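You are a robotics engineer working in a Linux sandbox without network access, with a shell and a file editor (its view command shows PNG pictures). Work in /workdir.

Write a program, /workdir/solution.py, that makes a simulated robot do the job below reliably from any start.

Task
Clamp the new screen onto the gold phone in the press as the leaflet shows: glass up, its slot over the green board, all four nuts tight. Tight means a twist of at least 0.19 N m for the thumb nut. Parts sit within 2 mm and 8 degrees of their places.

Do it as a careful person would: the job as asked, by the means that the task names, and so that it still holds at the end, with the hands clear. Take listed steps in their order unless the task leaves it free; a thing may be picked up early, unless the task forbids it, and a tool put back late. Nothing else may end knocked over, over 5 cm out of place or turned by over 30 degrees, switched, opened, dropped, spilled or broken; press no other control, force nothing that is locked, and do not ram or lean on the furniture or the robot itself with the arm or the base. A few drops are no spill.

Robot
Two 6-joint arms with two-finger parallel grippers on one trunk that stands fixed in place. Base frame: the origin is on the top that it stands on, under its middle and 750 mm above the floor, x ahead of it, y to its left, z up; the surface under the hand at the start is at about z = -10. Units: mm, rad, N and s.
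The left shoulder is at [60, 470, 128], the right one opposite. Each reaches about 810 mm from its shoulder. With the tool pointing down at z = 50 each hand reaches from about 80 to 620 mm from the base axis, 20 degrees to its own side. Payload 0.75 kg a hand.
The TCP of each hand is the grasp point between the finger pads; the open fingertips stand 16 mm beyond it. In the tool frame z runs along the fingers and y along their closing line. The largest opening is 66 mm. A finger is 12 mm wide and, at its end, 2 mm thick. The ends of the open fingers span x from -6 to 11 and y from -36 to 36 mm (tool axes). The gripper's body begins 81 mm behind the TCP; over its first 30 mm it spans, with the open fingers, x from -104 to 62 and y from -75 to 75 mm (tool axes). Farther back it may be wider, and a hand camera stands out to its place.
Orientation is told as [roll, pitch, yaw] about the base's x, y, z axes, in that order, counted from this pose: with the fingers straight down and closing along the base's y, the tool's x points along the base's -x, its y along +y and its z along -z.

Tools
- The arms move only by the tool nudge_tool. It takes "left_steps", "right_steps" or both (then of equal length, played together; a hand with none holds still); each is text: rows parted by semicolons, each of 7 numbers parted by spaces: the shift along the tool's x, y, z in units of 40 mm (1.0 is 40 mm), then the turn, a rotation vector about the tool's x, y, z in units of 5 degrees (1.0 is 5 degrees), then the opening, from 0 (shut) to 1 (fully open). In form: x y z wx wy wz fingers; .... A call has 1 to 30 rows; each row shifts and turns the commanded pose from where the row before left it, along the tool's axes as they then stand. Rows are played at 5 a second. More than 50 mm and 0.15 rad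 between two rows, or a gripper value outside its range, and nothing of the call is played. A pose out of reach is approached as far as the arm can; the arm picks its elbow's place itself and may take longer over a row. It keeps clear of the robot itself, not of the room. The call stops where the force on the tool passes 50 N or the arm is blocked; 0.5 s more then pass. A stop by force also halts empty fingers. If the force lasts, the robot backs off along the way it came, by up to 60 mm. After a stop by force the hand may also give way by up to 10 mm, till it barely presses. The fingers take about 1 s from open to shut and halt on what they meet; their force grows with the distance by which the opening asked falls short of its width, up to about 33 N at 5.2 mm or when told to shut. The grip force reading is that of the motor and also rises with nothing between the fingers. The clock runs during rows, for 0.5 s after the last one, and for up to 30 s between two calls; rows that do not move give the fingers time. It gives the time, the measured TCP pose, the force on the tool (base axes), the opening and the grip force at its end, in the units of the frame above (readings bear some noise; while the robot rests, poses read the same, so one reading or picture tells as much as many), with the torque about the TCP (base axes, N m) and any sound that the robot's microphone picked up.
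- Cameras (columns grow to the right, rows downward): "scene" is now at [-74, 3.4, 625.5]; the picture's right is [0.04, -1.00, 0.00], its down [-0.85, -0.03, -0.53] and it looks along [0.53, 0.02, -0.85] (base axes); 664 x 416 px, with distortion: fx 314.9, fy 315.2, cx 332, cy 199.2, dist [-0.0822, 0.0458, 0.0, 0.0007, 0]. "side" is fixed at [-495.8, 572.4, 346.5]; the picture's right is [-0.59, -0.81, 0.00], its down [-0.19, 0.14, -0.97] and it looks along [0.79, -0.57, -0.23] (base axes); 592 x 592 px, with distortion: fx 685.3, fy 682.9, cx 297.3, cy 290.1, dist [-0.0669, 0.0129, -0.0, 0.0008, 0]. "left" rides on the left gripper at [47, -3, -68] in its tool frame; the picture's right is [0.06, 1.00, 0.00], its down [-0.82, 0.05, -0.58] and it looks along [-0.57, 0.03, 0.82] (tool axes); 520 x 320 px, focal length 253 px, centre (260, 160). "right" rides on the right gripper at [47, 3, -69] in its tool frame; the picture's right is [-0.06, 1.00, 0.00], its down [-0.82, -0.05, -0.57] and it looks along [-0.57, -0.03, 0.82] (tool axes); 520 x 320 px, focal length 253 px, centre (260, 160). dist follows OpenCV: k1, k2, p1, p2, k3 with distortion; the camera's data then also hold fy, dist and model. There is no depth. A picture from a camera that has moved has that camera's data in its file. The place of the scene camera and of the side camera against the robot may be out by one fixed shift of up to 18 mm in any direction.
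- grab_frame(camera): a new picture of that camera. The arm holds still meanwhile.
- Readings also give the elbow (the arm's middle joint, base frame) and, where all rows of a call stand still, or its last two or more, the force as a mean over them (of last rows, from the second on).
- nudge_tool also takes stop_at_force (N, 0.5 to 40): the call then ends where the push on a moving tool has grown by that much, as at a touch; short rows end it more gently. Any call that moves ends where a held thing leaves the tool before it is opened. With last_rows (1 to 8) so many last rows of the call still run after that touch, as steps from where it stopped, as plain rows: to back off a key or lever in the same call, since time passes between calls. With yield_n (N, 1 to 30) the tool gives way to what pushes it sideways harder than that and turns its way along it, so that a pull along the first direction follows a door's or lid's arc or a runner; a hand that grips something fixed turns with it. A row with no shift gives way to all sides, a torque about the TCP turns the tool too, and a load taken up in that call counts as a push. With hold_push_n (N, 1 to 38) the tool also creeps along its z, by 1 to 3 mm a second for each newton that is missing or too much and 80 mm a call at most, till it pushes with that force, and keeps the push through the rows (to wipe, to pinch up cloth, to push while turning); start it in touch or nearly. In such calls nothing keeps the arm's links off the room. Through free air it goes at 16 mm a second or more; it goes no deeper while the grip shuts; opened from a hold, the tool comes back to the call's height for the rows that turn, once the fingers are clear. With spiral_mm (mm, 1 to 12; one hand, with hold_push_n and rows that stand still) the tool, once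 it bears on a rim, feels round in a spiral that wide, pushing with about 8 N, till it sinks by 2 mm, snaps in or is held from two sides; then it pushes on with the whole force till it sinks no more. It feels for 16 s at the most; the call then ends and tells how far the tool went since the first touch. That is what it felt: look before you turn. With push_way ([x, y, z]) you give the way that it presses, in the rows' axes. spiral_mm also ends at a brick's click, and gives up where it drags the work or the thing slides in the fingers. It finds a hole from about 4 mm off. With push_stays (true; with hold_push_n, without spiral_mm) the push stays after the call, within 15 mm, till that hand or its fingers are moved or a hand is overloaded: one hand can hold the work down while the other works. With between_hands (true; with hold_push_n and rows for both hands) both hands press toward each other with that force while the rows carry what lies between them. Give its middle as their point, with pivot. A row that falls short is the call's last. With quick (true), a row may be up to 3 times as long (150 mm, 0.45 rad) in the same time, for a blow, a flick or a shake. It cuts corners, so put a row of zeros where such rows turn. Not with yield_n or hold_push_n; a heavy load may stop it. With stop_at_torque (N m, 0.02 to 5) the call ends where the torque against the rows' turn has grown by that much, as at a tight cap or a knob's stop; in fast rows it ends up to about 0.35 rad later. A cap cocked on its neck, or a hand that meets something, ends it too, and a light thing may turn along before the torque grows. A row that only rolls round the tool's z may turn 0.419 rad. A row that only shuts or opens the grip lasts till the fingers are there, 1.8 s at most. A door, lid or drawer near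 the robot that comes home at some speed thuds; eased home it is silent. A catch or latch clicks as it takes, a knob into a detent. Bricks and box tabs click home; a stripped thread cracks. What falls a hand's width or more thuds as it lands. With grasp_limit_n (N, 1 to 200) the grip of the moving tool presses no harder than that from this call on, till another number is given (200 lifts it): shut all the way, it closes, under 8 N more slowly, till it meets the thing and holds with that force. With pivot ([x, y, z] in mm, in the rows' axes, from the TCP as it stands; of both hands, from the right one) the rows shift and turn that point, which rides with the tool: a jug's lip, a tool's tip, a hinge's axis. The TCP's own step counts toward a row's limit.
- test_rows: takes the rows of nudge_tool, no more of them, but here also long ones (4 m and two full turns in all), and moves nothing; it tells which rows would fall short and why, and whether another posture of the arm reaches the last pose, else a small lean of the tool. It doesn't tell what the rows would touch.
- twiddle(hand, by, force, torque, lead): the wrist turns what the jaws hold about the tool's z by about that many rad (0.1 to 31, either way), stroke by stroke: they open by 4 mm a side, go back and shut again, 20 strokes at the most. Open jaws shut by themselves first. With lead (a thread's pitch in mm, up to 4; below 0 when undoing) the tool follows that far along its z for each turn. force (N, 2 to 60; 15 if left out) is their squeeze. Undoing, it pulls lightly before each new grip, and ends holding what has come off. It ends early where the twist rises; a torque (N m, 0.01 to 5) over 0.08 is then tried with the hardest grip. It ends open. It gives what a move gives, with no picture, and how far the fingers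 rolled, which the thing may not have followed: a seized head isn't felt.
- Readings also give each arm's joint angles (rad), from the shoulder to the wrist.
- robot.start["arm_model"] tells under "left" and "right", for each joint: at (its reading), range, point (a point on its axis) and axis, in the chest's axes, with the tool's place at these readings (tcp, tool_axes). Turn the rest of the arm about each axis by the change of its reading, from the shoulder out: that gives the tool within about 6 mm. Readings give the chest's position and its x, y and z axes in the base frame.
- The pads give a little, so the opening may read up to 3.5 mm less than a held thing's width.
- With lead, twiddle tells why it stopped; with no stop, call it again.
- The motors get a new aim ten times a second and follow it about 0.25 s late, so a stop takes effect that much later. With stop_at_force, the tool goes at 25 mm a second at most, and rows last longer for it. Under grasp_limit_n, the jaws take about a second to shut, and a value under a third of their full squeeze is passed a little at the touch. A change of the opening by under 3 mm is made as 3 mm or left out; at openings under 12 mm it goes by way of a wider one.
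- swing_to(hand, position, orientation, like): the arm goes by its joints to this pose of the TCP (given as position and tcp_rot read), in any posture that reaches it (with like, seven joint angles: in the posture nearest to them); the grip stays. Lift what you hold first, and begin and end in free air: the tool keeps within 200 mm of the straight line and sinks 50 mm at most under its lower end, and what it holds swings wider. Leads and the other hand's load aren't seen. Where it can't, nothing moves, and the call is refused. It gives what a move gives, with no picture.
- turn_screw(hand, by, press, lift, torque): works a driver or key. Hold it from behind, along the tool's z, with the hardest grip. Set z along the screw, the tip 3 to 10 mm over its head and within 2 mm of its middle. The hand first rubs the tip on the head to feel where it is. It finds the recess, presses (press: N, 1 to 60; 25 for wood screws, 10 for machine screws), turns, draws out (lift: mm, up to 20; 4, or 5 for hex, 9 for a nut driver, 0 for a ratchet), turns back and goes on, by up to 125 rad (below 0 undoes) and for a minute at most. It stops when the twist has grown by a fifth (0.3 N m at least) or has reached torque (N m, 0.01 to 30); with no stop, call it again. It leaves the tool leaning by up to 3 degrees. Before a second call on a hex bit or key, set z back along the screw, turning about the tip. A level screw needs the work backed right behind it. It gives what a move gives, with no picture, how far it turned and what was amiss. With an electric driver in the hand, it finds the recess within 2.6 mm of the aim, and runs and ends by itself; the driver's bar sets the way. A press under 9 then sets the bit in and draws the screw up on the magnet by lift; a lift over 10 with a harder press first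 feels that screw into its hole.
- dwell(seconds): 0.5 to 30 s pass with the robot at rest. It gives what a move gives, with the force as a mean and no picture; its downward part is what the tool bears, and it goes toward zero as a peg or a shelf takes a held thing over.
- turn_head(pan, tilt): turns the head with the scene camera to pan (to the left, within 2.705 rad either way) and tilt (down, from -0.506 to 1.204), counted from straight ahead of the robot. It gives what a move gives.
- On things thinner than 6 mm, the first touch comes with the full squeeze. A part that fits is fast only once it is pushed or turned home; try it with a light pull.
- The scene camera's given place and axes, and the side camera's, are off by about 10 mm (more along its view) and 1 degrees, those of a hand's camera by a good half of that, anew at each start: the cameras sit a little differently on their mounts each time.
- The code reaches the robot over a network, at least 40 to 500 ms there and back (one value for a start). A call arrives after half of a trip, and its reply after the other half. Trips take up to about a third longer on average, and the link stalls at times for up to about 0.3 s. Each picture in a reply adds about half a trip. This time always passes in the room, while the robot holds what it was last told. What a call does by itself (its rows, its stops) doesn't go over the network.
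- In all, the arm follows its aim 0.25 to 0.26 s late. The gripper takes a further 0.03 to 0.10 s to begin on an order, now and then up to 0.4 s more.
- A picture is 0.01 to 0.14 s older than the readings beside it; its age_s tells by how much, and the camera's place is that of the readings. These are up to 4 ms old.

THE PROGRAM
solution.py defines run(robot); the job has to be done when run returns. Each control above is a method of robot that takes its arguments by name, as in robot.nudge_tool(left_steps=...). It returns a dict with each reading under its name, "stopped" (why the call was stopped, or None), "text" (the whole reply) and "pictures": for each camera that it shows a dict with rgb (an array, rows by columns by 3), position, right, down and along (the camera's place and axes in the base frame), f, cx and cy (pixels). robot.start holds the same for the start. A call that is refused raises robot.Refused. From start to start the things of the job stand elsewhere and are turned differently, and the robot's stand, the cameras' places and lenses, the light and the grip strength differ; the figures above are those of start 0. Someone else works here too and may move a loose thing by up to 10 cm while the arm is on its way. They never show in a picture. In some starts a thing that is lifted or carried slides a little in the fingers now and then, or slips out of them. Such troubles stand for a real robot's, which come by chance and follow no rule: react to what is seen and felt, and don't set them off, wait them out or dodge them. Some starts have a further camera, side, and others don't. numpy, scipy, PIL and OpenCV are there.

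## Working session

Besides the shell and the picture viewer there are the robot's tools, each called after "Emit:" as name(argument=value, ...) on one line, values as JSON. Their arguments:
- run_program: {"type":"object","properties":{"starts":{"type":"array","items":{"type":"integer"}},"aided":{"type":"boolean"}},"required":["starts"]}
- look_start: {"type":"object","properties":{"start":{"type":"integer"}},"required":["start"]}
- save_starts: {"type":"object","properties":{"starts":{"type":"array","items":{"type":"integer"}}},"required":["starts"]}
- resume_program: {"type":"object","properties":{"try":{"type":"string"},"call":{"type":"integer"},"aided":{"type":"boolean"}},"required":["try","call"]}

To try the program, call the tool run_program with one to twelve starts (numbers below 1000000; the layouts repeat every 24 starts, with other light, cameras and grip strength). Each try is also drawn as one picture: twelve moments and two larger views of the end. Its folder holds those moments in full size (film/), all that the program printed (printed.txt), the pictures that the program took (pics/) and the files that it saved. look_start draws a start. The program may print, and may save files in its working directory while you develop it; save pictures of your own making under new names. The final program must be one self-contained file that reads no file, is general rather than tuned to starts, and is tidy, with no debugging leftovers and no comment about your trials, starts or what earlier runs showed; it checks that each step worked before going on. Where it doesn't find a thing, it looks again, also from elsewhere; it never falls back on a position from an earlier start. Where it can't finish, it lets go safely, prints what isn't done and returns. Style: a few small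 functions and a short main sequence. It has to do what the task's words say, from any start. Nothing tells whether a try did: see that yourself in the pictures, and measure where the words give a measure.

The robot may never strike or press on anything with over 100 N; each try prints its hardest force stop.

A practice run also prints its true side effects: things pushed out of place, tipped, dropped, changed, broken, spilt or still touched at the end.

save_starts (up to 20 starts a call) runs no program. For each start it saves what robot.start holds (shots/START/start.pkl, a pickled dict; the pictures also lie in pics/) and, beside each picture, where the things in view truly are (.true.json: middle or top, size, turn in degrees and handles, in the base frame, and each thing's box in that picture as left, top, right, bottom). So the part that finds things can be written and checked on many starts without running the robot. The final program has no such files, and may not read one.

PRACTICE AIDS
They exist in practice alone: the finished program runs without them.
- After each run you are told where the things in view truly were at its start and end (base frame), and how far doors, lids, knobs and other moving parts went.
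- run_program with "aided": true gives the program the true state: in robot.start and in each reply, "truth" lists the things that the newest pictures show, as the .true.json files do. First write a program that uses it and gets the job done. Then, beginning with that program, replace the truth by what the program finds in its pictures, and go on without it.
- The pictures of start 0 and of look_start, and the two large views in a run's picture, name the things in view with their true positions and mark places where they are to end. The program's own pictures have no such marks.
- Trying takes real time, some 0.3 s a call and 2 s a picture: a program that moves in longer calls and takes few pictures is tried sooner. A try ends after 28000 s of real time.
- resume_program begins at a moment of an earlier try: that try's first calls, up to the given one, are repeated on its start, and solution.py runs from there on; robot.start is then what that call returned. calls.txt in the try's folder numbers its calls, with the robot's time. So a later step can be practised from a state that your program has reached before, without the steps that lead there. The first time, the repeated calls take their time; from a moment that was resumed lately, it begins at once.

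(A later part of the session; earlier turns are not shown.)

View /workdir/v/a.png

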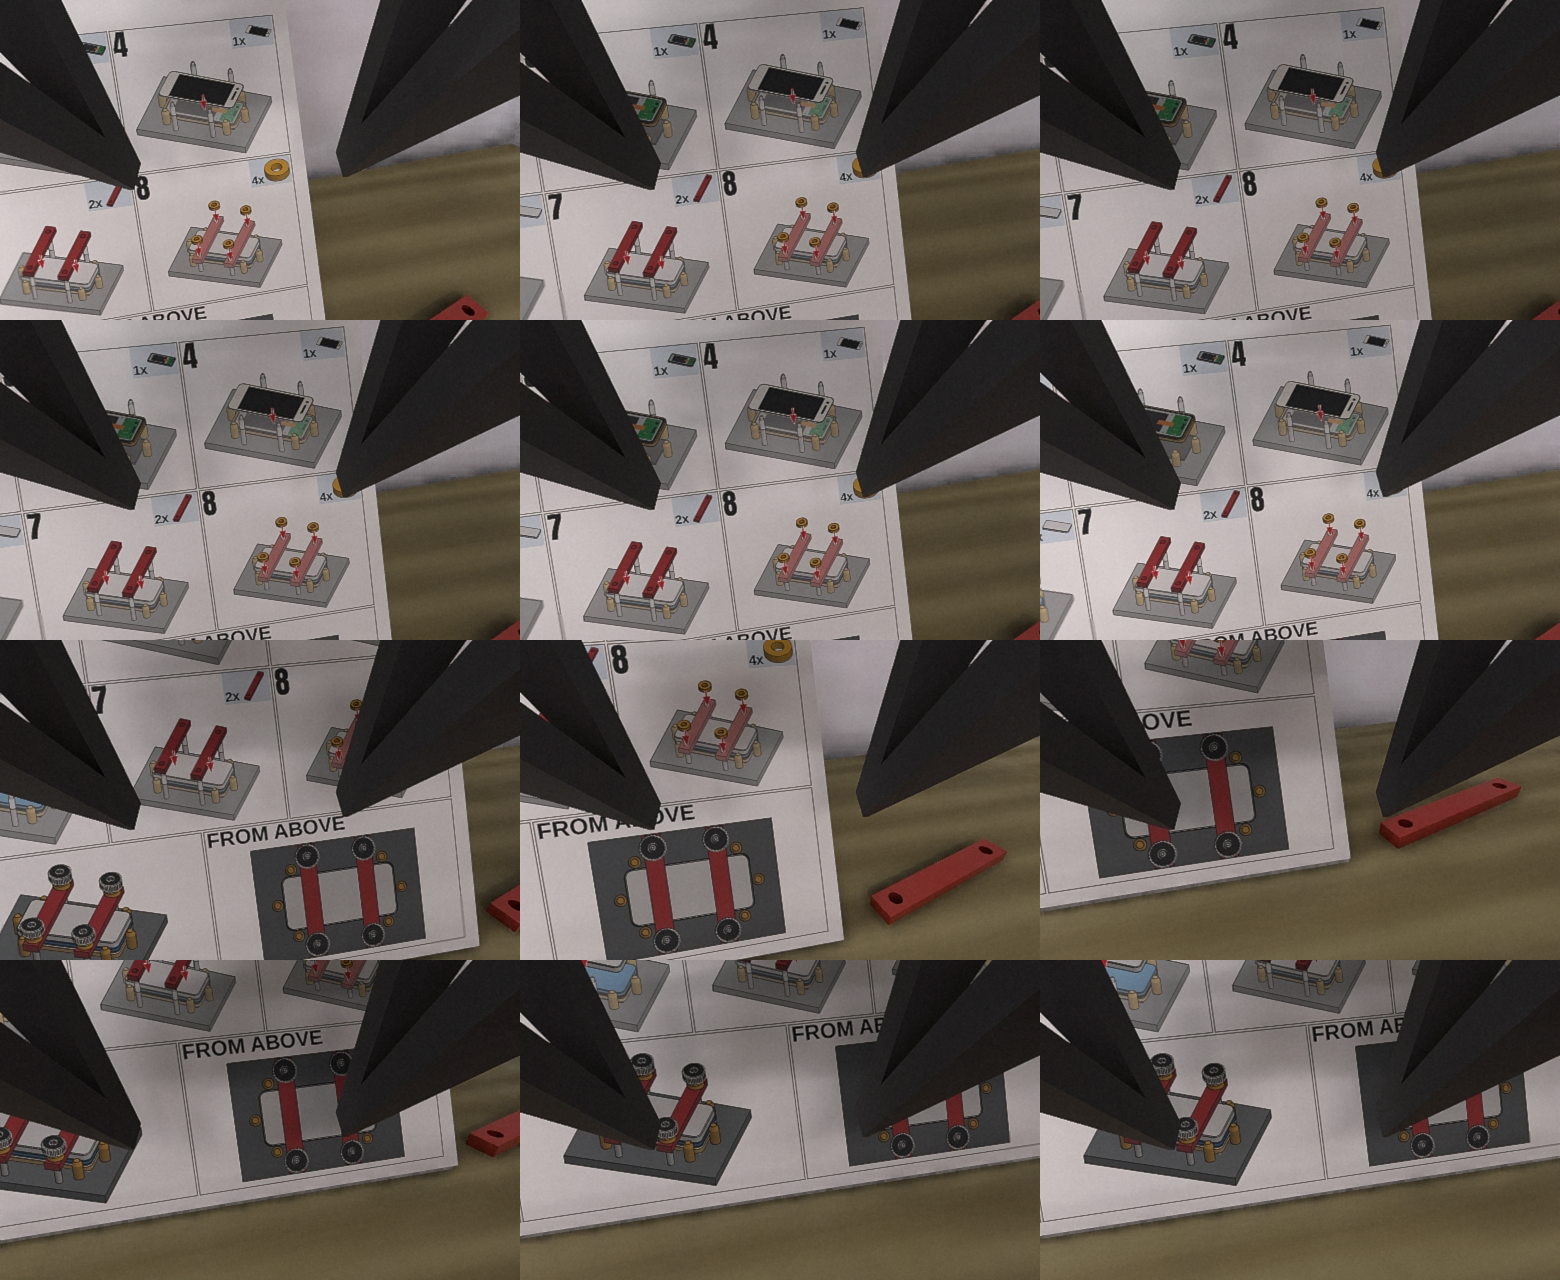

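```bash
cd /workdir; cat > solution.py <<'E'
import numpy as np, cv2, time, pickle
from scipy.spatial.transform import Rotation as Rot
R0=np.diag([-1.,1,-1])
def rot(rpy): return Rot.from_euler('xyz',rpy).as_matrix()@R0
def rows_to(p0,Ra,p1,Rb,g):
    rv=Rot.from_matrix(Ra.T@Rb).as_rotvec()
    n=int(max(1,np.ceil(np.linalg.norm(p1-p0)/35),np.ceil(np.linalg.norm(rv)/0.12)))
    out=[];R=Ra
    for i in range(n):
        d=R.T@(p1-p0)/n/40
        out.append(' '.join('%.5f'%v for v in [*d,*(np.degrees(rv)/n/5),g]))
        R=R@Rot.from_rotvec(rv/n).as_matrix()
    return '; '.join(out)
def run(robot):
    r=robot.start
    def go(h,p,rpy,g=1,pic=True):
        nonlocal r
        r=robot.nudge_tool(**{h+'_steps':rows_to(np.array(r[h+'_position']),rot(r[h+'_tcp_rot']),np.array(p,float),rot(rpy),g)})
        print(p,rpy,r['clock'],r[h+'_position'],r[h+'_tcp_rot'],r[h+'_wrist_force'],r['stopped'],[l for l in r['text'].split('\n') if not l.startswith(('left_','right_','chest','head','clock'))])
        if pic: robot.grab_frame(camera=h)
    go('right',[300,-300,200],[0,0,0],pic=False)
    for z,x,ys in ((235,500,(220,120,20)),(150,470,(120,220)),(70,440,(220,))):
        for y in ys:
            go('left',[x,y,z],[0,-0.55,0])
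    go('left',[300,270,120],[0,0,0],pic=False)
    go('left',[325,270,30],[0,0,0])
    go('left',[300,326,40],[0,-0.5,0])
    go('left',[300,326,90],[0,0,0],pic=False)
    go('left',[330,385,35],[0,0,0])
    go('left',[300,250,120],[0,0,0],pic=False)
    go('left',[290,21,110],[0,0,0])
    go('left',[270,60,75],[0,-0.4,0])
    go('left',[300,250,150],[0,0,0],pic=False)
    go('right',[270,-234,40],[0,-0.6,0])
    go('right',[290,-234,90],[0,0,0])
    go('right',[178,-165,90],[0,0,0])
E
```

```text
(no output)
```

Emit:
run_program(starts=[0], aided=true)

```text
start 0: the program ran to its end; ended at 39 s after 33 calls; force stops 0; side effects: none; picture: runs/004_start0/film.png
truly, at the start (base frame, mm): press base middle [305.0, 21.0, 25.0], turned -90.0 degrees; brass peg middle [257.0, 131.0, 8.0], turned 27.0 degrees; brass peg middle [331.0, 270.0, -4.0], turned -50.0 degrees; brass peg middle [314.0, 326.0, 8.0], turned 31.0 degrees; brass peg middle [50.0, 199.0, 8.0], turned -168.0 degrees; brass peg middle [516.0, 330.0, 8.0], turned -102.0 degrees; brass peg middle [292.0, -109.0, 8.0], turned 102.0 degrees; gold phone middle [178.0, -165.0, -6.0], turned 21.0 degrees; new screen middle [290.0, -234.0, 3.0], turned 5.0 degrees; blue rubber pad middle [241.0, -406.0, -7.0], turned -68.0 degrees; pressure plate middle [370.0, -291.0, -5.0], turned 6.0 degrees; red clamp bar middle [511.0, -216.0, -5.0], turned 19.0 degrees; red clamp bar middle [392.0, -159.0, -5.0], turned 0.0 degrees; yellow washer middle [310.0, 242.0, -7.0], turned -84.0 degrees; yellow washer middle [412.0, 119.0, -7.0], turned -171.0 degrees; yellow washer middle [161.0, 73.0, -7.0], turned -8.0 degrees
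truly, at the end (base frame, mm): press base middle [305.0, 21.0, 25.0], turned -90.0 degrees; brass peg middle [257.0, 131.0, 8.0], turned 27.0 degrees; brass peg middle [331.0, 270.0, -4.0], turned -50.0 degrees; brass peg middle [308.0, 347.0, -4.0], turned 16.0 degrees; brass peg middle [50.0, 199.0, 8.0], turned -168.0 degrees; brass peg middle [292.0, -109.0, 8.0], turned 102.0 degrees; gold phone middle [178.0, -165.0, -6.0], turned 21.0 degrees; new screen middle [290.0, -234.0, 3.0], turned 5.0 degrees; blue rubber pad middle [241.0, -406.0, -7.0], turned -68.0 degrees; pressure plate middle [370.0, -291.0, -5.0], turned 6.0 degrees; red clamp bar middle [511.0, -216.0, -5.0], turned 19.0 degrees; red clamp bar middle [392.0, -159.0, -5.0], turned 0.0 degrees; yellow washer middle [310.0, 242.0, -7.0], turned -84.0 degrees; yellow washer middle [412.0, 119.0, -7.0], turned -171.0 degrees; yellow washer middle [161.0, 73.0, -7.0], turned -8.0 degrees; yellow washer middle [105.0, 83.0, -7.0], turned 25.0 degrees
 150] [0, -0.55, 0] 9.8 [467.5, 114.8, 141.2] [0.016, -0.539, -0.016] [8.8, -11.3, 1.4] None ["left joints allow a turn about the tool's z of: [4.014, -1.92]"]
[470, 220, 150] [0, -0.55, 0] 11.9 [470.4, 224.9, 150.7] [-0.003, -0.551, 0.007] [7.5, -6.4, 0.1] None ["left joints allow a turn about the tool's z of: [3.84, -2.094]"]
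[440, 220, 70] [0, -0.55, 0] 13.7 [443.9, 220.4, 81.7] [-0.024, -0.57, 0.017] [1.8, -0.1, 3.6] None ["left joints allow a turn about the tool's z of: [4.189, -1.745]"]
[300, 270, 120] [0, 0, 0] 15.9 [299.8, 267.0, 115.4] [0.007, -0.002, -0.012] [6.4, -7.1, -0.2] None ["left joints allow a turn about the tool's z of: [3.665, -2.269]"]
[325, 270, 30] [0, 0, 0] 17.3 [323.0, 270.3, 34.7] [-0.005, -0.005, 0.0] [-0.8, -1.9, 3.4] None ["left joints allow a turn about the tool's z of: [3.665, -2.269]"]
[300, 326, 40] [0, -0.5, 0] 19.5 [301.1, 327.9, 37.0] [0.009, -0.483, 0.009] [6.4, -3.7, -1.5] None ["left joints allow a turn about the tool's z of: [4.363, -1.571]"]
[300, 326, 90] [0, 0, 0] 21.7 [295.4, 326.7, 88.6] [-0.004, -0.011, -0.009] [-5.6, 2.3, -0.8] None ["left joints allow a turn about the tool's z of: [3.491, -2.443]"]
[330, 385, 35] [0, 0, 0] 23.1 [333.1, 382.6, 40.2] [-0.005, -0.005, -0.004] [0.7, -0.8, 2.6] None ["left joints allow a turn about the tool's z of: [3.316, -2.618]"]
[300, 250, 120] [0, 0, 0] 25.3 [297.9, 255.0, 115.8] [0.005, 0.01, -0.001] [-4.6, 5.0, -2.0] None ["left joints allow a turn about the tool's z of: [3.665, -2.269]"]
[290, 21, 110] [0, 0, 0] 27.4 [293.8, 21.5, 107.9] [0.012, 0.001, 0.004] [-5.9, 11.0, -1.7] None ["left joints allow a turn about the tool's z of: [4.014, -1.92]"]
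[270, 60, 75] [0, -0.4, 0] 29.4 [271.4, 55.8, 68.6] [0.009, -0.396, 0.0] [3.6, -10.7, -0.9] None ["left joints allow a turn about the tool's z of: [4.538, -1.571]"]
[300, 250, 150] [0, 0, 0] 32.0 [299.9, 250.1, 150.1] [-0.01, -0.007, 0.002] [5.6, -5.7, 0.9] None ["left joints allow a turn about the tool's z of: [3.665, -2.269]"]
[270, -234, 40] [0, -0.6, 0] 34.0 [274.3, -237.0, 46.3] [0.017, -0.606, -0.019] [1.3, 2.1, 3.5] None ["right joints allow a turn about the tool's z of: [1.047, -4.887]"]
[290, -234, 90] [0, 0, 0] 36.5 [284.4, -235.1, 85.5] [-0.014, -0.003, 0.012] [-6.9, -5.1, -0.8] None ["right joints allow a turn about the tool's z of: [2.269, -3.84]"]
[178, -165, 90] [0, 0, 0] 38.5 [182.5, -169.4, 86.6] [-0.018, 0.005, 0.002] [-0.4, -2.9, -3.7] None ["right joints allow a turn about the tool's z of: [1.745, -4.189]"]
```

```bash
cd /workdir; cat > mont.py <<'E'
import cv2,glob,numpy as np,sys
def mont(fs,out,cols=3,scale=1,rot=True,crop=None):
    ims=[]
    for f in fs:
        i=cv2.imread(f) if isinstance(f,str) else f
        if rot and i.shape[:2]==(320,520): i=cv2.rotate(i,cv2.ROTATE_180)
        if crop: i=i[crop[1]:crop[3],crop[0]:crop[2]]
        if scale!=1: i=cv2.resize(i,None,fx=scale,fy=scale,interpolation=cv2.INTER_CUBIC)
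        i=i.copy()
        if isinstance(f,str): cv2.putText(i,f.split('/')[-1][:-4],(3,12),0,0.45,(0,255,255),1)
        ims.append(i)
    h=max(i.shape[0] for i in ims); w=max(i.shape[1] for i in ims)
    ims=[cv2.copyMakeBorder(i,0,h-i.shape[0],0,w-i.shape[1],0) for i in ims]
    while len(ims)%cols: ims.append(np.zeros_like(ims[0]))
    cv2.imwrite(out,np.vstack([np.hstack(ims[r:r+cols]) for r in range(0,len(ims),cols)]))
def pics(run): return sorted(f for f in glob.glob(f'runs/{run}*/pics/*.png') if not f.split('/')[-1].startswith('000'))
E
python3 -c "
from mont import *
f=pics('004')
mont(f[:6],'v/a.png',2,1.5)
mont(f[6:],'v/b.png',2,1.5)
"
```

```text
(no output)
```

View /workdir/v/a.png

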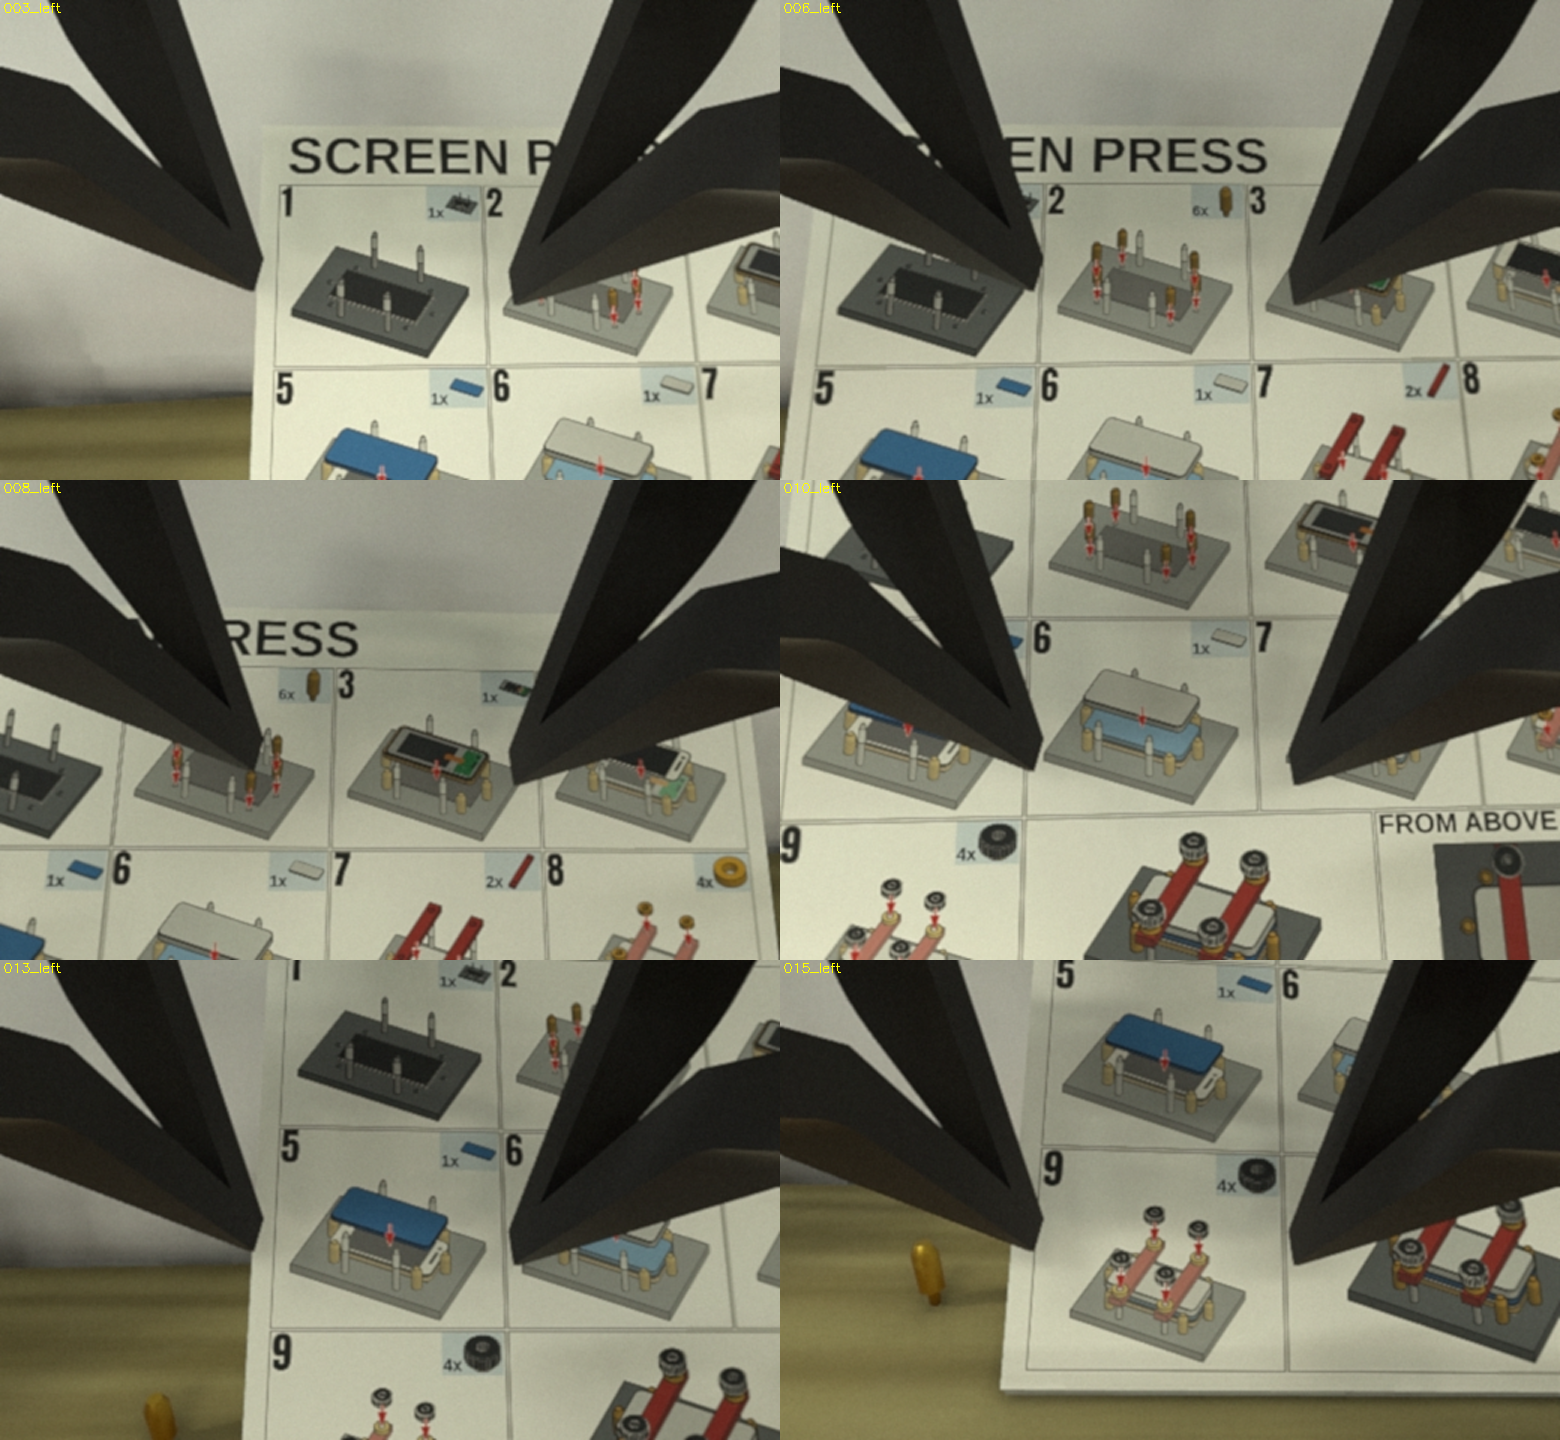

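View /workdir/v/b.png

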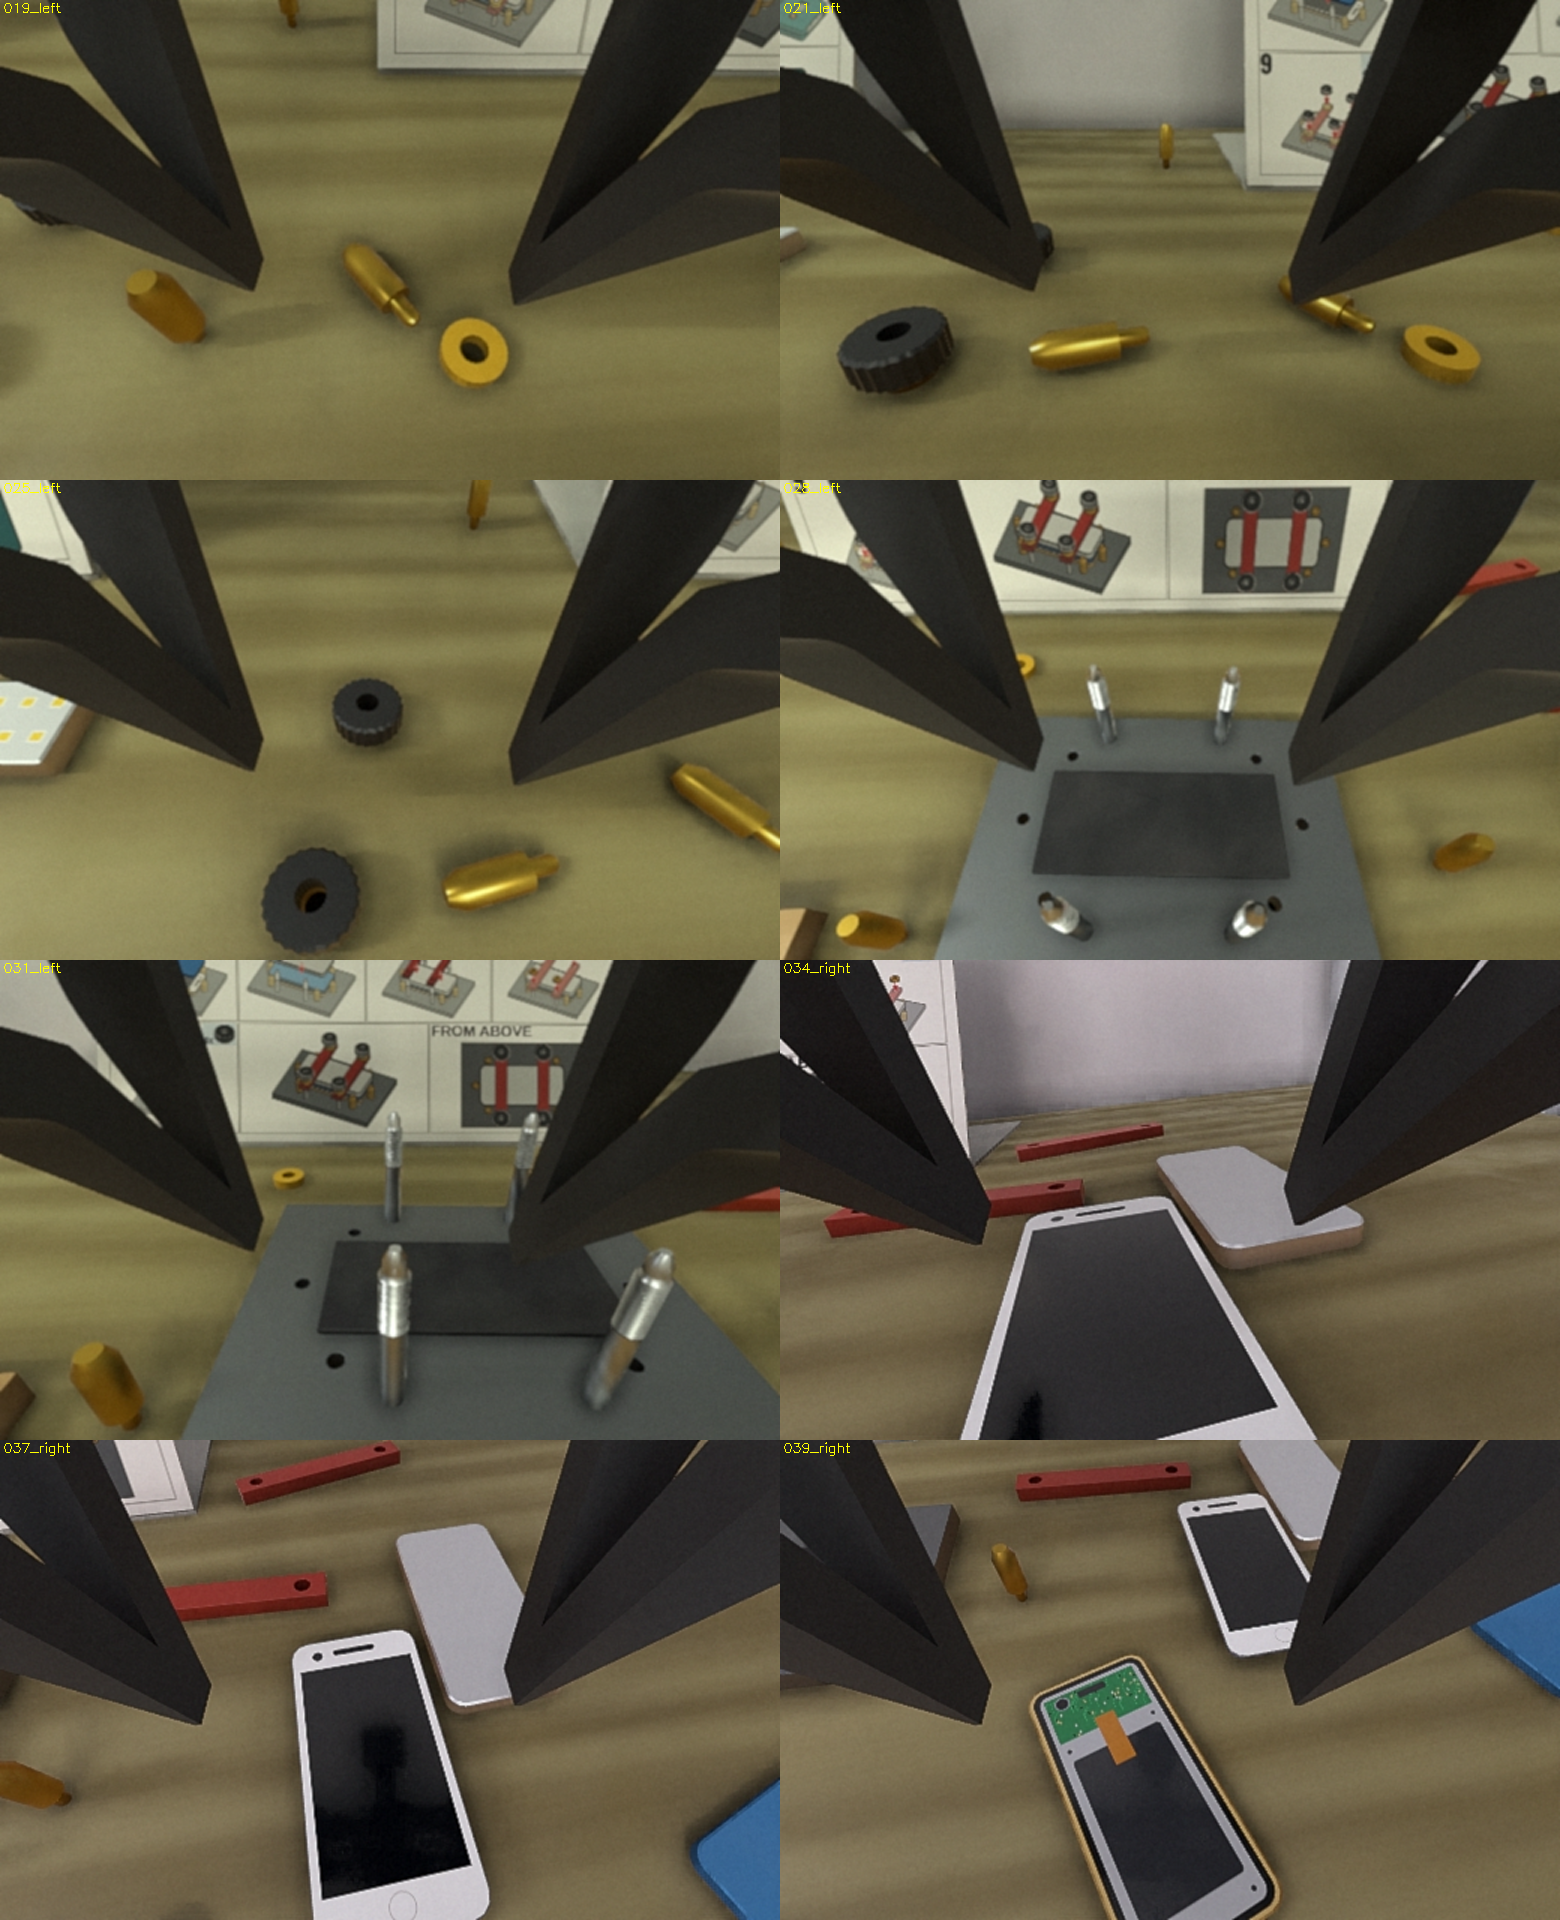

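```bash
cd /workdir; cat > solution.py <<'E'
import numpy as np, cv2, time, pickle
from scipy.spatial.transform import Rotation as Rot
R0=np.diag([-1.,1,-1])
def rot(rpy): return Rot.from_euler('xyz',rpy).as_matrix()@R0
def rows_to(p0,Ra,p1,Rb,g):
    rv=Rot.from_matrix(Ra.T@Rb).as_rotvec()
    n=int(max(1,np.ceil(np.linalg.norm(p1-p0)/35),np.ceil(np.linalg.norm(rv)/0.12)))
    out=[];R=Ra
    for i in range(n):
        d=R.T@(p1-p0)/n/40
        out.append(' '.join('%.5f'%v for v in [*d,*(np.degrees(rv)/n/5),g]))
        R=R@Rot.from_rotvec(rv/n).as_matrix()
    return '; '.join(out)
def run(robot):
    r=robot.start
    def show(h,tag): print(tag,r['clock'],r[h+'_position'],r[h+'_tcp_rot'],r[h+'_wrist_force'],r[h+'_wrist_torque'],r[h+'_joint angles'],r['stopped'])
    def go(h,p,rpy,g=1):
        nonlocal r
        r=robot.nudge_tool(**{h+'_steps':rows_to(np.array(r[h+'_position']),rot(r[h+'_tcp_rot']),np.array(p,float),rot(rpy),g)})
        show(h,'go')
    def step(h,s):
        nonlocal r
        r=robot.nudge_tool(**{h+'_steps':s}); show(h,s)
    go('right',[300,-100,120],[0,0,0])
    for i in range(3):
        r=robot.dwell(seconds=1); show('right','dwell')
    for i in range(3): step('right','0 0 0 0 0 0 1')
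    for i in range(12): step('right','0 0.025 0 0 0 0 1')
    for i in range(12): step('right','0 -0.025 0 0 0 0 1')
    for i in range(12): step('right','0 0 0.025 0 0 0 1')
    for i in range(12): step('right','0 0 -0.025 0 0 0 1')
    for i in range(3):
        r=robot.dwell(seconds=5); show('right','dwell')
E
```

```text
(no output)
```

Emit:
run_program(starts=[0])

```text
start 0: the program ran to its end; ended at 75 s after 58 calls; force stops 0; side effects: none; picture: runs/005_start0/film.png
truly, at the start (base frame, mm): press base middle [305.0, 21.0, 25.0], turned -90.0 degrees; brass peg middle [257.0, 131.0, 8.0], turned 27.0 degrees; brass peg middle [331.0, 270.0, -4.0], turned -50.0 degrees; brass peg middle [314.0, 326.0, 8.0], turned 31.0 degrees; brass peg middle [50.0, 199.0, 8.0], turned -168.0 degrees; brass peg middle [516.0, 330.0, 8.0], turned -102.0 degrees; brass peg middle [292.0, -109.0, 8.0], turned 102.0 degrees; gold phone middle [178.0, -165.0, -6.0], turned 21.0 degrees; new screen middle [290.0, -234.0, 3.0], turned 5.0 degrees; blue rubber pad middle [241.0, -406.0, -7.0], turned -68.0 degrees; pressure plate middle [370.0, -291.0, -5.0], turned 6.0 degrees; red clamp bar middle [511.0, -216.0, -5.0], turned 19.0 degrees; red clamp bar middle [392.0, -159.0, -5.0], turned 0.0 degrees; yellow washer middle [310.0, 242.0, -7.0], turned -84.0 degrees; yellow washer middle [412.0, 119.0, -7.0], turned -171.0 degrees; yellow washer middle [161.0, 73.0, -7.0], turned -8.0 degrees
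truly, at the end (base frame, mm): press base middle [305.0, 21.0, 25.0], turned -90.0 degrees; brass peg middle [257.0, 131.0, 8.0], turned 27.0 degrees; brass peg middle [331.0, 270.0, -4.0], turned -50.0 degrees; brass peg middle [314.0, 326.0, 8.0], turned 31.0 degrees; brass peg middle [50.0, 199.0, 8.0], turned -168.0 degrees; brass peg middle [516.0, 330.0, 8.0], turned -102.0 degrees; brass peg middle [292.0, -109.0, 8.0], turned 102.0 degrees; gold phone middle [178.0, -165.0, -6.0], turned 21.0 degrees; new screen middle [290.0, -234.0, 3.0], turned 5.0 degrees; blue rubber pad middle [241.0, -406.0, -7.0], turned -68.0 degrees; pressure plate middle [370.0, -291.0, -5.0], turned 6.0 degrees; red clamp bar middle [511.0, -216.0, -5.0], turned 19.0 degrees; red clamp bar middle [392.0, -159.0, -5.0], turned 0.0 degrees; yellow washer middle [310.0, 242.0, -7.0], turned -84.0 degrees; yellow washer middle [412.0, 119.0, -7.0], turned -171.0 degrees; yellow washer middle [161.0, 73.0, -7.0], turned -8.0 degrees
2] None
0 0 0.025 0 0 0 1 45.2 [298.5, -97.0, 109.0] [0.002, -0.003, 0.002] [3.7, 6.8, 1.7] [-0.05, 0.04, -0.13] [1.004, 0.332, 0.0, 1.52, -0.002, 1.288, 1.002] None
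0 0 -0.025 0 0 0 1 46.2 [298.3, -97.2, 109.0] [0.0, -0.002, 0.002] [1.1, 3.6, 0.1] [0.06, -0.02, -0.08] [1.004, 0.332, 0.0, 1.52, -0.002, 1.288, 1.002] None
0 0 -0.025 0 0 0 1 47.2 [298.0, -97.6, 109.2] [-0.002, 0.0, 0.002] [1.7, 2.7, -0.4] [0.1, -0.02, -0.1] [1.004, 0.332, 0.0, 1.52, -0.002, 1.292, 1.002] None
0 0 -0.025 0 0 0 1 48.3 [298.0, -98.3, 109.0] [-0.005, 0.002, 0.001] [0.1, 2.4, -1.8] [0.09, -0.02, -0.12] [1.002, 0.332, 0.0, 1.52, -0.002, 1.295, 1.0] None
0 0 -0.025 0 0 0 1 49.3 [297.8, -98.6, 109.0] [-0.007, 0.002, 0.002] [1.0, 3.4, -0.9] [0.07, 0.0, -0.08] [1.002, 0.332, 0.0, 1.52, -0.002, 1.297, 1.0] None
0 0 -0.025 0 0 0 1 50.3 [297.7, -98.8, 109.0] [-0.007, 0.002, 0.002] [0.5, 3.0, -1.3] [0.11, -0.01, -0.11] [1.002, 0.332, 0.0, 1.52, -0.002, 1.297, 1.0] None
0 0 -0.025 0 0 0 1 51.2 [297.3, -99.1, 109.1] [-0.009, 0.004, 0.002] [1.3, 2.9, -2.8] [0.07, 0.0, -0.09] [1.002, 0.332, 0.0, 1.52, -0.002, 1.3, 1.0] None
0 0 -0.025 0 0 0 1 52.3 [297.1, -99.4, 109.1] [-0.01, 0.005, 0.002] [1.8, 3.9, -2.5] [0.09, 0.0, -0.11] [1.002, 0.332, 0.0, 1.52, -0.002, 1.302, 1.0] None
0 0 -0.025 0 0 0 1 53.3 [296.8, -100.8, 109.2] [-0.016, 0.009, 0.001] [-1.0, -1.0, -4.6] [0.08, 0.01, -0.12] [1.002, 0.332, 0.0, 1.52, -0.002, 1.309, 1.0] None
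0 0 -0.025 0 0 0 1 54.3 [296.6, -101.2, 109.2] [-0.019, 0.01, 0.002] [-0.9, -0.9, -5.2] [0.09, 0.01, -0.11] [1.002, 0.332, 0.0, 1.52, -0.002, 1.311, 1.0] None
0 0 -0.025 0 0 0 1 55.2 [296.2, -101.5, 109.4] [-0.019, 0.01, 0.002] [-0.8, -0.6, -5.5] [0.09, -0.01, -0.12] [1.002, 0.332, 0.0, 1.52, -0.002, 1.312, 1.0] None
0 0 -0.025 0 0 0 1 56.2 [296.4, -101.4, 110.1] [-0.019, 0.01, 0.002] [-0.9, -1.4, -5.9] [0.08, 0.0, -0.06] [1.002, 0.332, 0.0, 1.518, -0.002, 1.314, 1.0] None
0 0 -0.025 0 0 0 1 57.2 [296.5, -101.2, 110.8] [-0.019, 0.01, 0.002] [-1.2, -1.0, -4.6] [0.07, -0.01, -0.07] [1.002, 0.332, 0.0, 1.515, -0.002, 1.318, 1.0] None
dwell 63.0 [296.5, -101.2, 111.0] [-0.019, 0.01, 0.002] [-2.0, -1.8, -4.6] [0.07, 0.0, -0.09] [1.002, 0.332, 0.0, 1.513, -0.002, 1.319, 1.0] None
dwell 68.7 [296.5, -101.2, 111.1] [-0.019, 0.01, 0.002] [-1.0, -1.0, -5.3] [0.08, -0.04, -0.04] [1.002, 0.332, 0.0, 1.513, -0.002, 1.319, 1.0] None
dwell 74.5 [296.6, -101.1, 111.1] [-0.019, 0.01, 0.002] [-1.7, -0.7, -5.7] [0.1, -0.02, -0.02] [1.002, 0.332, 0.0, 1.513, -0.002, 1.319, 1.0] None
```

```bash
cd /workdir; cat runs/005*/printed.txt | sed 's/, /,/g; s/None//'
```

```text
go 1.5 [303.8,-100.1,116.2] [-0.009,0.003,0.0] [7.6,9.4,0.6] [-0.04,0.05,0.09] [0.99,0.335,0.0,1.492,-0.002,1.325,0.988] 
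dwell 3.2 [303.6,-100.4,115.8] [-0.007,0.003,0.0] [8.1,8.9,0.7] [-0.05,0.09,0.04] [0.99,0.333,0.0,1.496,-0.002,1.321,0.988] 
dwell 5.0 [303.6,-100.4,115.8] [-0.007,0.003,0.0] [7.3,10.0,0.5] [-0.05,0.09,0.08] [0.99,0.333,0.0,1.496,-0.002,1.321,0.988] 
dwell 6.8 [303.6,-100.4,115.8] [-0.007,0.003,0.0] [8.4,9.4,0.6] [-0.03,0.05,0.08] [0.99,0.333,0.0,1.496,-0.002,1.321,0.988] 
0 0 0 0 0 0 1 7.8 [303.6,-100.4,115.8] [-0.007,0.003,0.0] [7.6,8.7,-0.9] [-0.08,0.06,0.07] [0.99,0.333,0.0,1.496,-0.002,1.321,0.988] 
0 0 0 0 0 0 1 8.7 [303.6,-100.4,115.8] [-0.007,0.003,0.0] [8.6,9.4,0.7] [-0.07,0.09,0.14] [0.99,0.333,0.0,1.496,-0.002,1.321,0.988] 
0 0 0 0 0 0 1 9.7 [303.6,-100.4,115.8] [-0.007,0.003,0.0] [7.3,10.4,0.1] [-0.05,0.07,0.08] [0.99,0.333,0.0,1.496,-0.002,1.321,0.988] 
0 0.025 0 0 0 0 1 10.7 [302.2,-99.2,115.7] [-0.007,0.003,0.0] [5.8,7.0,0.4] [-0.01,0.03,0.1] [0.991,0.333,0.0,1.496,-0.002,1.321,0.991] 
0 0.025 0 0 0 0 1 11.7 [301.7,-99.2,115.8] [-0.009,0.003,0.0] [2.4,2.9,-2.6] [0.1,0.01,0.11] [0.993,0.333,0.0,1.496,-0.002,1.323,0.993] 
0 0.025 0 0 0 0 1 12.7 [301.2,-99.3,115.8] [-0.01,0.005,0.0] [0.4,-1.2,-2.6] [0.12,0.0,0.1] [0.995,0.333,0.0,1.496,-0.002,1.325,0.995] 
0 0.025 0 0 0 0 1 13.7 [300.2,-99.2,115.7] [-0.01,0.005,0.0] [-1.6,-4.4,-3.1] [0.12,-0.05,0.1] [0.997,0.333,0.0,1.496,-0.002,1.325,0.997] 
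0 0.025 0 0 0 0 1 14.7 [300.1,-99.3,115.7] [-0.012,0.005,0.0] [-1.8,-5.0,-3.8] [0.14,-0.01,0.08] [0.997,0.333,0.0,1.496,-0.002,1.326,0.997] 
0 0.025 0 0 0 0 1 15.7 [299.7,-97.8,117.4] [-0.011,0.003,0.0] [-2.7,-6.8,-3.1] [0.09,-0.01,0.1] [1.0,0.333,0.0,1.491,-0.002,1.328,0.998] 
0 0.025 0 0 0 0 1 16.7 [300.5,-96.7,119.4] [-0.005,0.002,0.0] [-3.1,-7.7,-3.1] [0.1,0.01,0.13] [1.0,0.333,0.0,1.484,-0.002,1.332,0.998] 
0 0.025 0 0 0 0 1 17.7 [300.4,-95.1,120.9] [-0.003,0.0,0.0] [-4.6,-9.2,-3.1] [0.11,0.03,0.07] [1.002,0.333,0.0,1.478,-0.002,1.333,1.0] 
0 0.025 0 0 0 0 1 18.7 [300.2,-93.8,121.6] [0.0,-0.002,0.0] [-5.5,-9.8,-2.0] [0.13,0.01,0.12] [1.004,0.335,0.0,1.473,-0.002,1.333,1.004] 
0 0.025 0 0 0 0 1 19.6 [300.4,-92.9,122.1] [0.0,-0.002,0.0] [-6.0,-8.2,-3.0] [0.11,0.0,0.07] [1.004,0.337,0.0,1.468,-0.002,1.337,1.004] 
0 0.025 0 0 0 0 1 20.6 [300.3,-92.8,121.7] [-0.002,-0.002,0.0] [-5.1,-10.7,-2.3] [0.08,0.01,0.11] [1.004,0.339,0.0,1.468,-0.002,1.337,1.004] 
0 0.025 0 0 0 0 1 21.6 [300.0,-91.4,121.6] [-0.002,-0.002,0.0] [-4.9,-10.2,-1.5] [0.1,-0.04,0.11] [1.005,0.342,0.0,1.463,-0.002,1.337,1.005] 
0 -0.025 0 0 0 0 1 22.6 [300.0,-91.4,121.9] [-0.002,-0.002,0.0] [-3.1,-7.9,-2.1] [0.04,0.05,0.12] [1.005,0.342,0.0,1.463,-0.002,1.339,1.005] 
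0 -0.025 0 0 0 0 1 23.5 [300.0,-91.4,121.9] [-0.002,-0.002,0.0] [-2.3,-3.4,0.3] [-0.02,0.07,0.08] [1.005,0.342,0.0,1.463,-0.002,1.339,1.005] 
0 -0.025 0 0 0 0 1 24.5 [300.1,-91.2,121.9] [0.0,-0.002,0.0] [0.5,-0.5,0.4] [-0.03,0.07,0.05] [1.005,0.342,0.0,1.463,-0.002,1.339,1.005] 
0 -0.025 0 0 0 0 1 25.4 [300.2,-91.0,121.9] [0.0,-0.002,0.0] [2.0,2.8,1.2] [-0.06,0.12,0.0] [1.005,0.342,0.0,1.463,-0.002,1.337,1.005] 
0 -0.025 0 0 0 0 1 26.4 [300.7,-90.6,121.5] [0.002,-0.003,0.0] [3.9,6.0,2.2] [-0.03,0.1,-0.02] [1.005,0.342,0.0,1.463,-0.002,1.333,1.005] 
0 -0.025 0 0 0 0 1 27.4 [299.7,-92.1,119.5] [-0.002,0.0,0.0] [5.6,7.6,0.4] [-0.08,0.07,-0.02] [1.005,0.342,0.0,1.47,-0.002,1.332,1.005] 
0 -0.025 0 0 0 0 1 28.4 [299.4,-92.4,118.3] [-0.004,0.0,0.0] [5.2,8.9,1.2] [-0.01,0.08,-0.03] [1.005,0.342,0.0,1.473,-0.002,1.328,1.005] 
0 -0.025 0 0 0 0 1 29.3 [299.0,-93.2,116.9] [-0.005,0.002,0.0] [5.8,11.5,0.8] [-0.04,0.08,-0.11] [1.005,0.342,0.0,1.478,-0.002,1.328,1.005] 
0 -0.025 0 0 0 0 1 30.3 [298.6,-94.1,115.9] [-0.009,0.004,0.0] [5.8,12.1,0.5] [-0.03,0.08,-0.12] [1.005,0.34,0.0,1.482,-0.002,1.326,1.005] 
0 -0.025 0 0 0 0 1 31.3 [298.3,-95.5,116.3] [-0.009,0.004,0.0] [5.8,11.2,0.7] [-0.05,0.08,-0.11] [1.005,0.337,0.0,1.487,-0.002,1.326,1.004] 
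0 -0.025 0 0 0 0 1 32.3 [298.3,-95.5,116.2] [-0.009,0.004,0.0] [5.6,10.5,-0.2] [-0.05,0.07,-0.13] [1.005,0.337,0.0,1.487,-0.002,1.326,1.004] 
0 -0.025 0 0 0 0 1 33.2 [298.4,-96.8,116.9] [-0.009,0.004,0.0] [5.8,10.7,0.3] [0.0,0.07,-0.12] [1.004,0.333,0.0,1.492,-0.002,1.325,1.002] 
0 0 0.025 0 0 0 1 34.2 [298.4,-96.9,115.4] [-0.007,0.002,0.002] [6.1,10.5,0.3] [-0.05,0.02,-0.09] [1.004,0.332,0.0,1.497,-0.002,1.319,1.002] 
0 0 0.025 0 0 0 1 35.3 [298.4,-96.9,115.4] [-0.007,0.002,0.002] [7.3,10.7,1.0] [-0.03,0.09,-0.12] [1.004,0.332,0.0,1.497,-0.002,1.319,1.002] 
0 0 0.025 0 0 0 1 36.2 [298.2,-97.1,114.4] [-0.007,0.002,0.002] [5.6,11.3,-0.1] [-0.02,0.08,-0.15] [1.004,0.332,0.0,1.501,-0.002,1.314,1.002] 
0 0 0.025 0 0 0 1 37.2 [298.3,-97.1,113.7] [-0.005,0.002,0.002] [5.2,10.5,1.1] [-0.05,0.1,-0.1] [1.004,0.332,0.0,1.504,-0.002,1.311,1.002] 
0 0 0.025 0 0 0 1 38.2 [298.5,-96.9,113.7] [-0.005,0.0,0.002] [4.2,7.3,0.4] [-0.04,0.06,-0.09] [1.004,0.332,0.0,1.504,-0.002,1.309,1.002] 
0 0 0.025 0 0 0 1 39.2 [298.3,-96.9,112.4] [-0.003,0.0,0.002] [5.8,8.0,1.2] [-0.04,0.06,-0.12] [1.004,0.332,0.0,1.508,-0.002,1.304,1.002] 
0 0 0.025 0 0 0 1 40.2 [298.3,-97.2,111.8] [-0.003,0.0,0.002] [5.2,10.1,0.2] [-0.06,0.06,-0.13] [1.004,0.332,0.0,1.511,-0.002,1.302,1.002] 
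0 0 0.025 0 0 0 1 41.1 [298.4,-97.1,111.8] [-0.003,0.0,0.002] [3.3,8.0,0.7] [-0.06,0.08,-0.09] [1.004,0.332,0.0,1.511,-0.002,1.302,1.002] 
0 0 0.025 0 0 0 1 42.1 [297.9,-97.2,110.0] [-0.002,0.0,0.002] [3.9,8.5,1.7] [-0.06,0.09,-0.12] [1.004,0.332,0.0,1.517,-0.002,1.295,1.002] 
0 0 0.025 0 0 0 1 43.3 [298.0,-97.0,110.0] [-0.002,-0.002,0.002] [3.4,6.8,1.4] [-0.06,0.09,-0.08] [1.004,0.332,0.0,1.517,-0.002,1.293,1.002] 
0 0 0.025 0 0 0 1 44.2 [298.5,-96.7,109.9] [0.0,-0.003,0.002] [3.0,6.9,1.7] [-0.08,0.07,-0.1] [1.004,0.332,0.0,1.517,-0.002,1.292,1.002] 
0 0 0.025 0 0 0 1 45.2 [298.5,-97.0,109.0] [0.002,-0.003,0.002] [3.7,6.8,1.7] [-0.05,0.04,-0.13] [1.004,0.332,0.0,1.52,-0.002,1.288,1.002] 
0 0 -0.025 0 0 0 1 46.2 [298.3,-97.2,109.0] [0.0,-0.002,0.002] [1.1,3.6,0.1] [0.06,-0.02,-0.08] [1.004,0.332,0.0,1.52,-0.002,1.288,1.002] 
0 0 -0.025 0 0 0 1 47.2 [298.0,-97.6,109.2] [-0.002,0.0,0.002] [1.7,2.7,-0.4] [0.1,-0.02,-0.1] [1.004,0.332,0.0,1.52,-0.002,1.292,1.002] 
0 0 -0.025 0 0 0 1 48.3 [298.0,-98.3,109.0] [-0.005,0.002,0.001] [0.1,2.4,-1.8] [0.09,-0.02,-0.12] [1.002,0.332,0.0,1.52,-0.002,1.295,1.0] 
0 0 -0.025 0 0 0 1 49.3 [297.8,-98.6,109.0] [-0.007,0.002,0.002] [1.0,3.4,-0.9] [0.07,0.0,-0.08] [1.002,0.332,0.0,1.52,-0.002,1.297,1.0] 
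0 0 -0.025 0 0 0 1 50.3 [297.7,-98.8,109.0] [-0.007,0.002,0.002] [0.5,3.0,-1.3] [0.11,-0.01,-0.11] [1.002,0.332,0.0,1.52,-0.002,1.297,1.0] 
0 0 -0.025 0 0 0 1 51.2 [297.3,-99.1,109.1] [-0.009,0.004,0.002] [1.3,2.9,-2.8] [0.07,0.0,-0.09] [1.002,0.332,0.0,1.52,-0.002,1.3,1.0] 
0 0 -0.025 0 0 0 1 52.3 [297.1,-99.4,109.1] [-0.01,0.005,0.002] [1.8,3.9,-2.5] [0.09,0.0,-0.11] [1.002,0.332,0.0,1.52,-0.002,1.302,1.0] 
0 0 -0.025 0 0 0 1 53.3 [296.8,-100.8,109.2] [-0.016,0.009,0.001] [-1.0,-1.0,-4.6] [0.08,0.01,-0.12] [1.002,0.332,0.0,1.52,-0.002,1.309,1.0] 
0 0 -0.025 0 0 0 1 54.3 [296.6,-101.2,109.2] [-0.019,0.01,0.002] [-0.9,-0.9,-5.2] [0.09,0.01,-0.11] [1.002,0.332,0.0,1.52,-0.002,1.311,1.0] 
0 0 -0.025 0 0 0 1 55.2 [296.2,-101.5,109.4] [-0.019,0.01,0.002] [-0.8,-0.6,-5.5] [0.09,-0.01,-0.12] [1.002,0.332,0.0,1.52,-0.002,1.312,1.0] 
0 0 -0.025 0 0 0 1 56.2 [296.4,-101.4,110.1] [-0.019,0.01,0.002] [-0.9,-1.4,-5.9] [0.08,0.0,-0.06] [1.002,0.332,0.0,1.518,-0.002,1.314,1.0] 
0 0 -0.025 0 0 0 1 57.2 [296.5,-101.2,110.8] [-0.019,0.01,0.002] [-1.2,-1.0,-4.6] [0.07,-0.01,-0.07] [1.002,0.332,0.0,1.515,-0.002,1.318,1.0] 
dwell 63.0 [296.5,-101.2,111.0] [-0.019,0.01,0.002] [-2.0,-1.8,-4.6] [0.07,0.0,-0.09] [1.002,0.332,0.0,1.513,-0.002,1.319,1.0] 
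dwell 68.7 [296.5,-101.2,111.1] [-0.019,0.01,0.002] [-1.0,-1.0,-5.3] [0.08,-0.04,-0.04] [1.002,0.332,0.0,1.513,-0.002,1.319,1.0] 
dwell 74.5 [296.6,-101.1,111.1] [-0.019,0.01,0.002] [-1.7,-0.7,-5.7] [0.1,-0.02,-0.02] [1.002,0.332,0.0,1.513,-0.002,1.319,1.0] 
```

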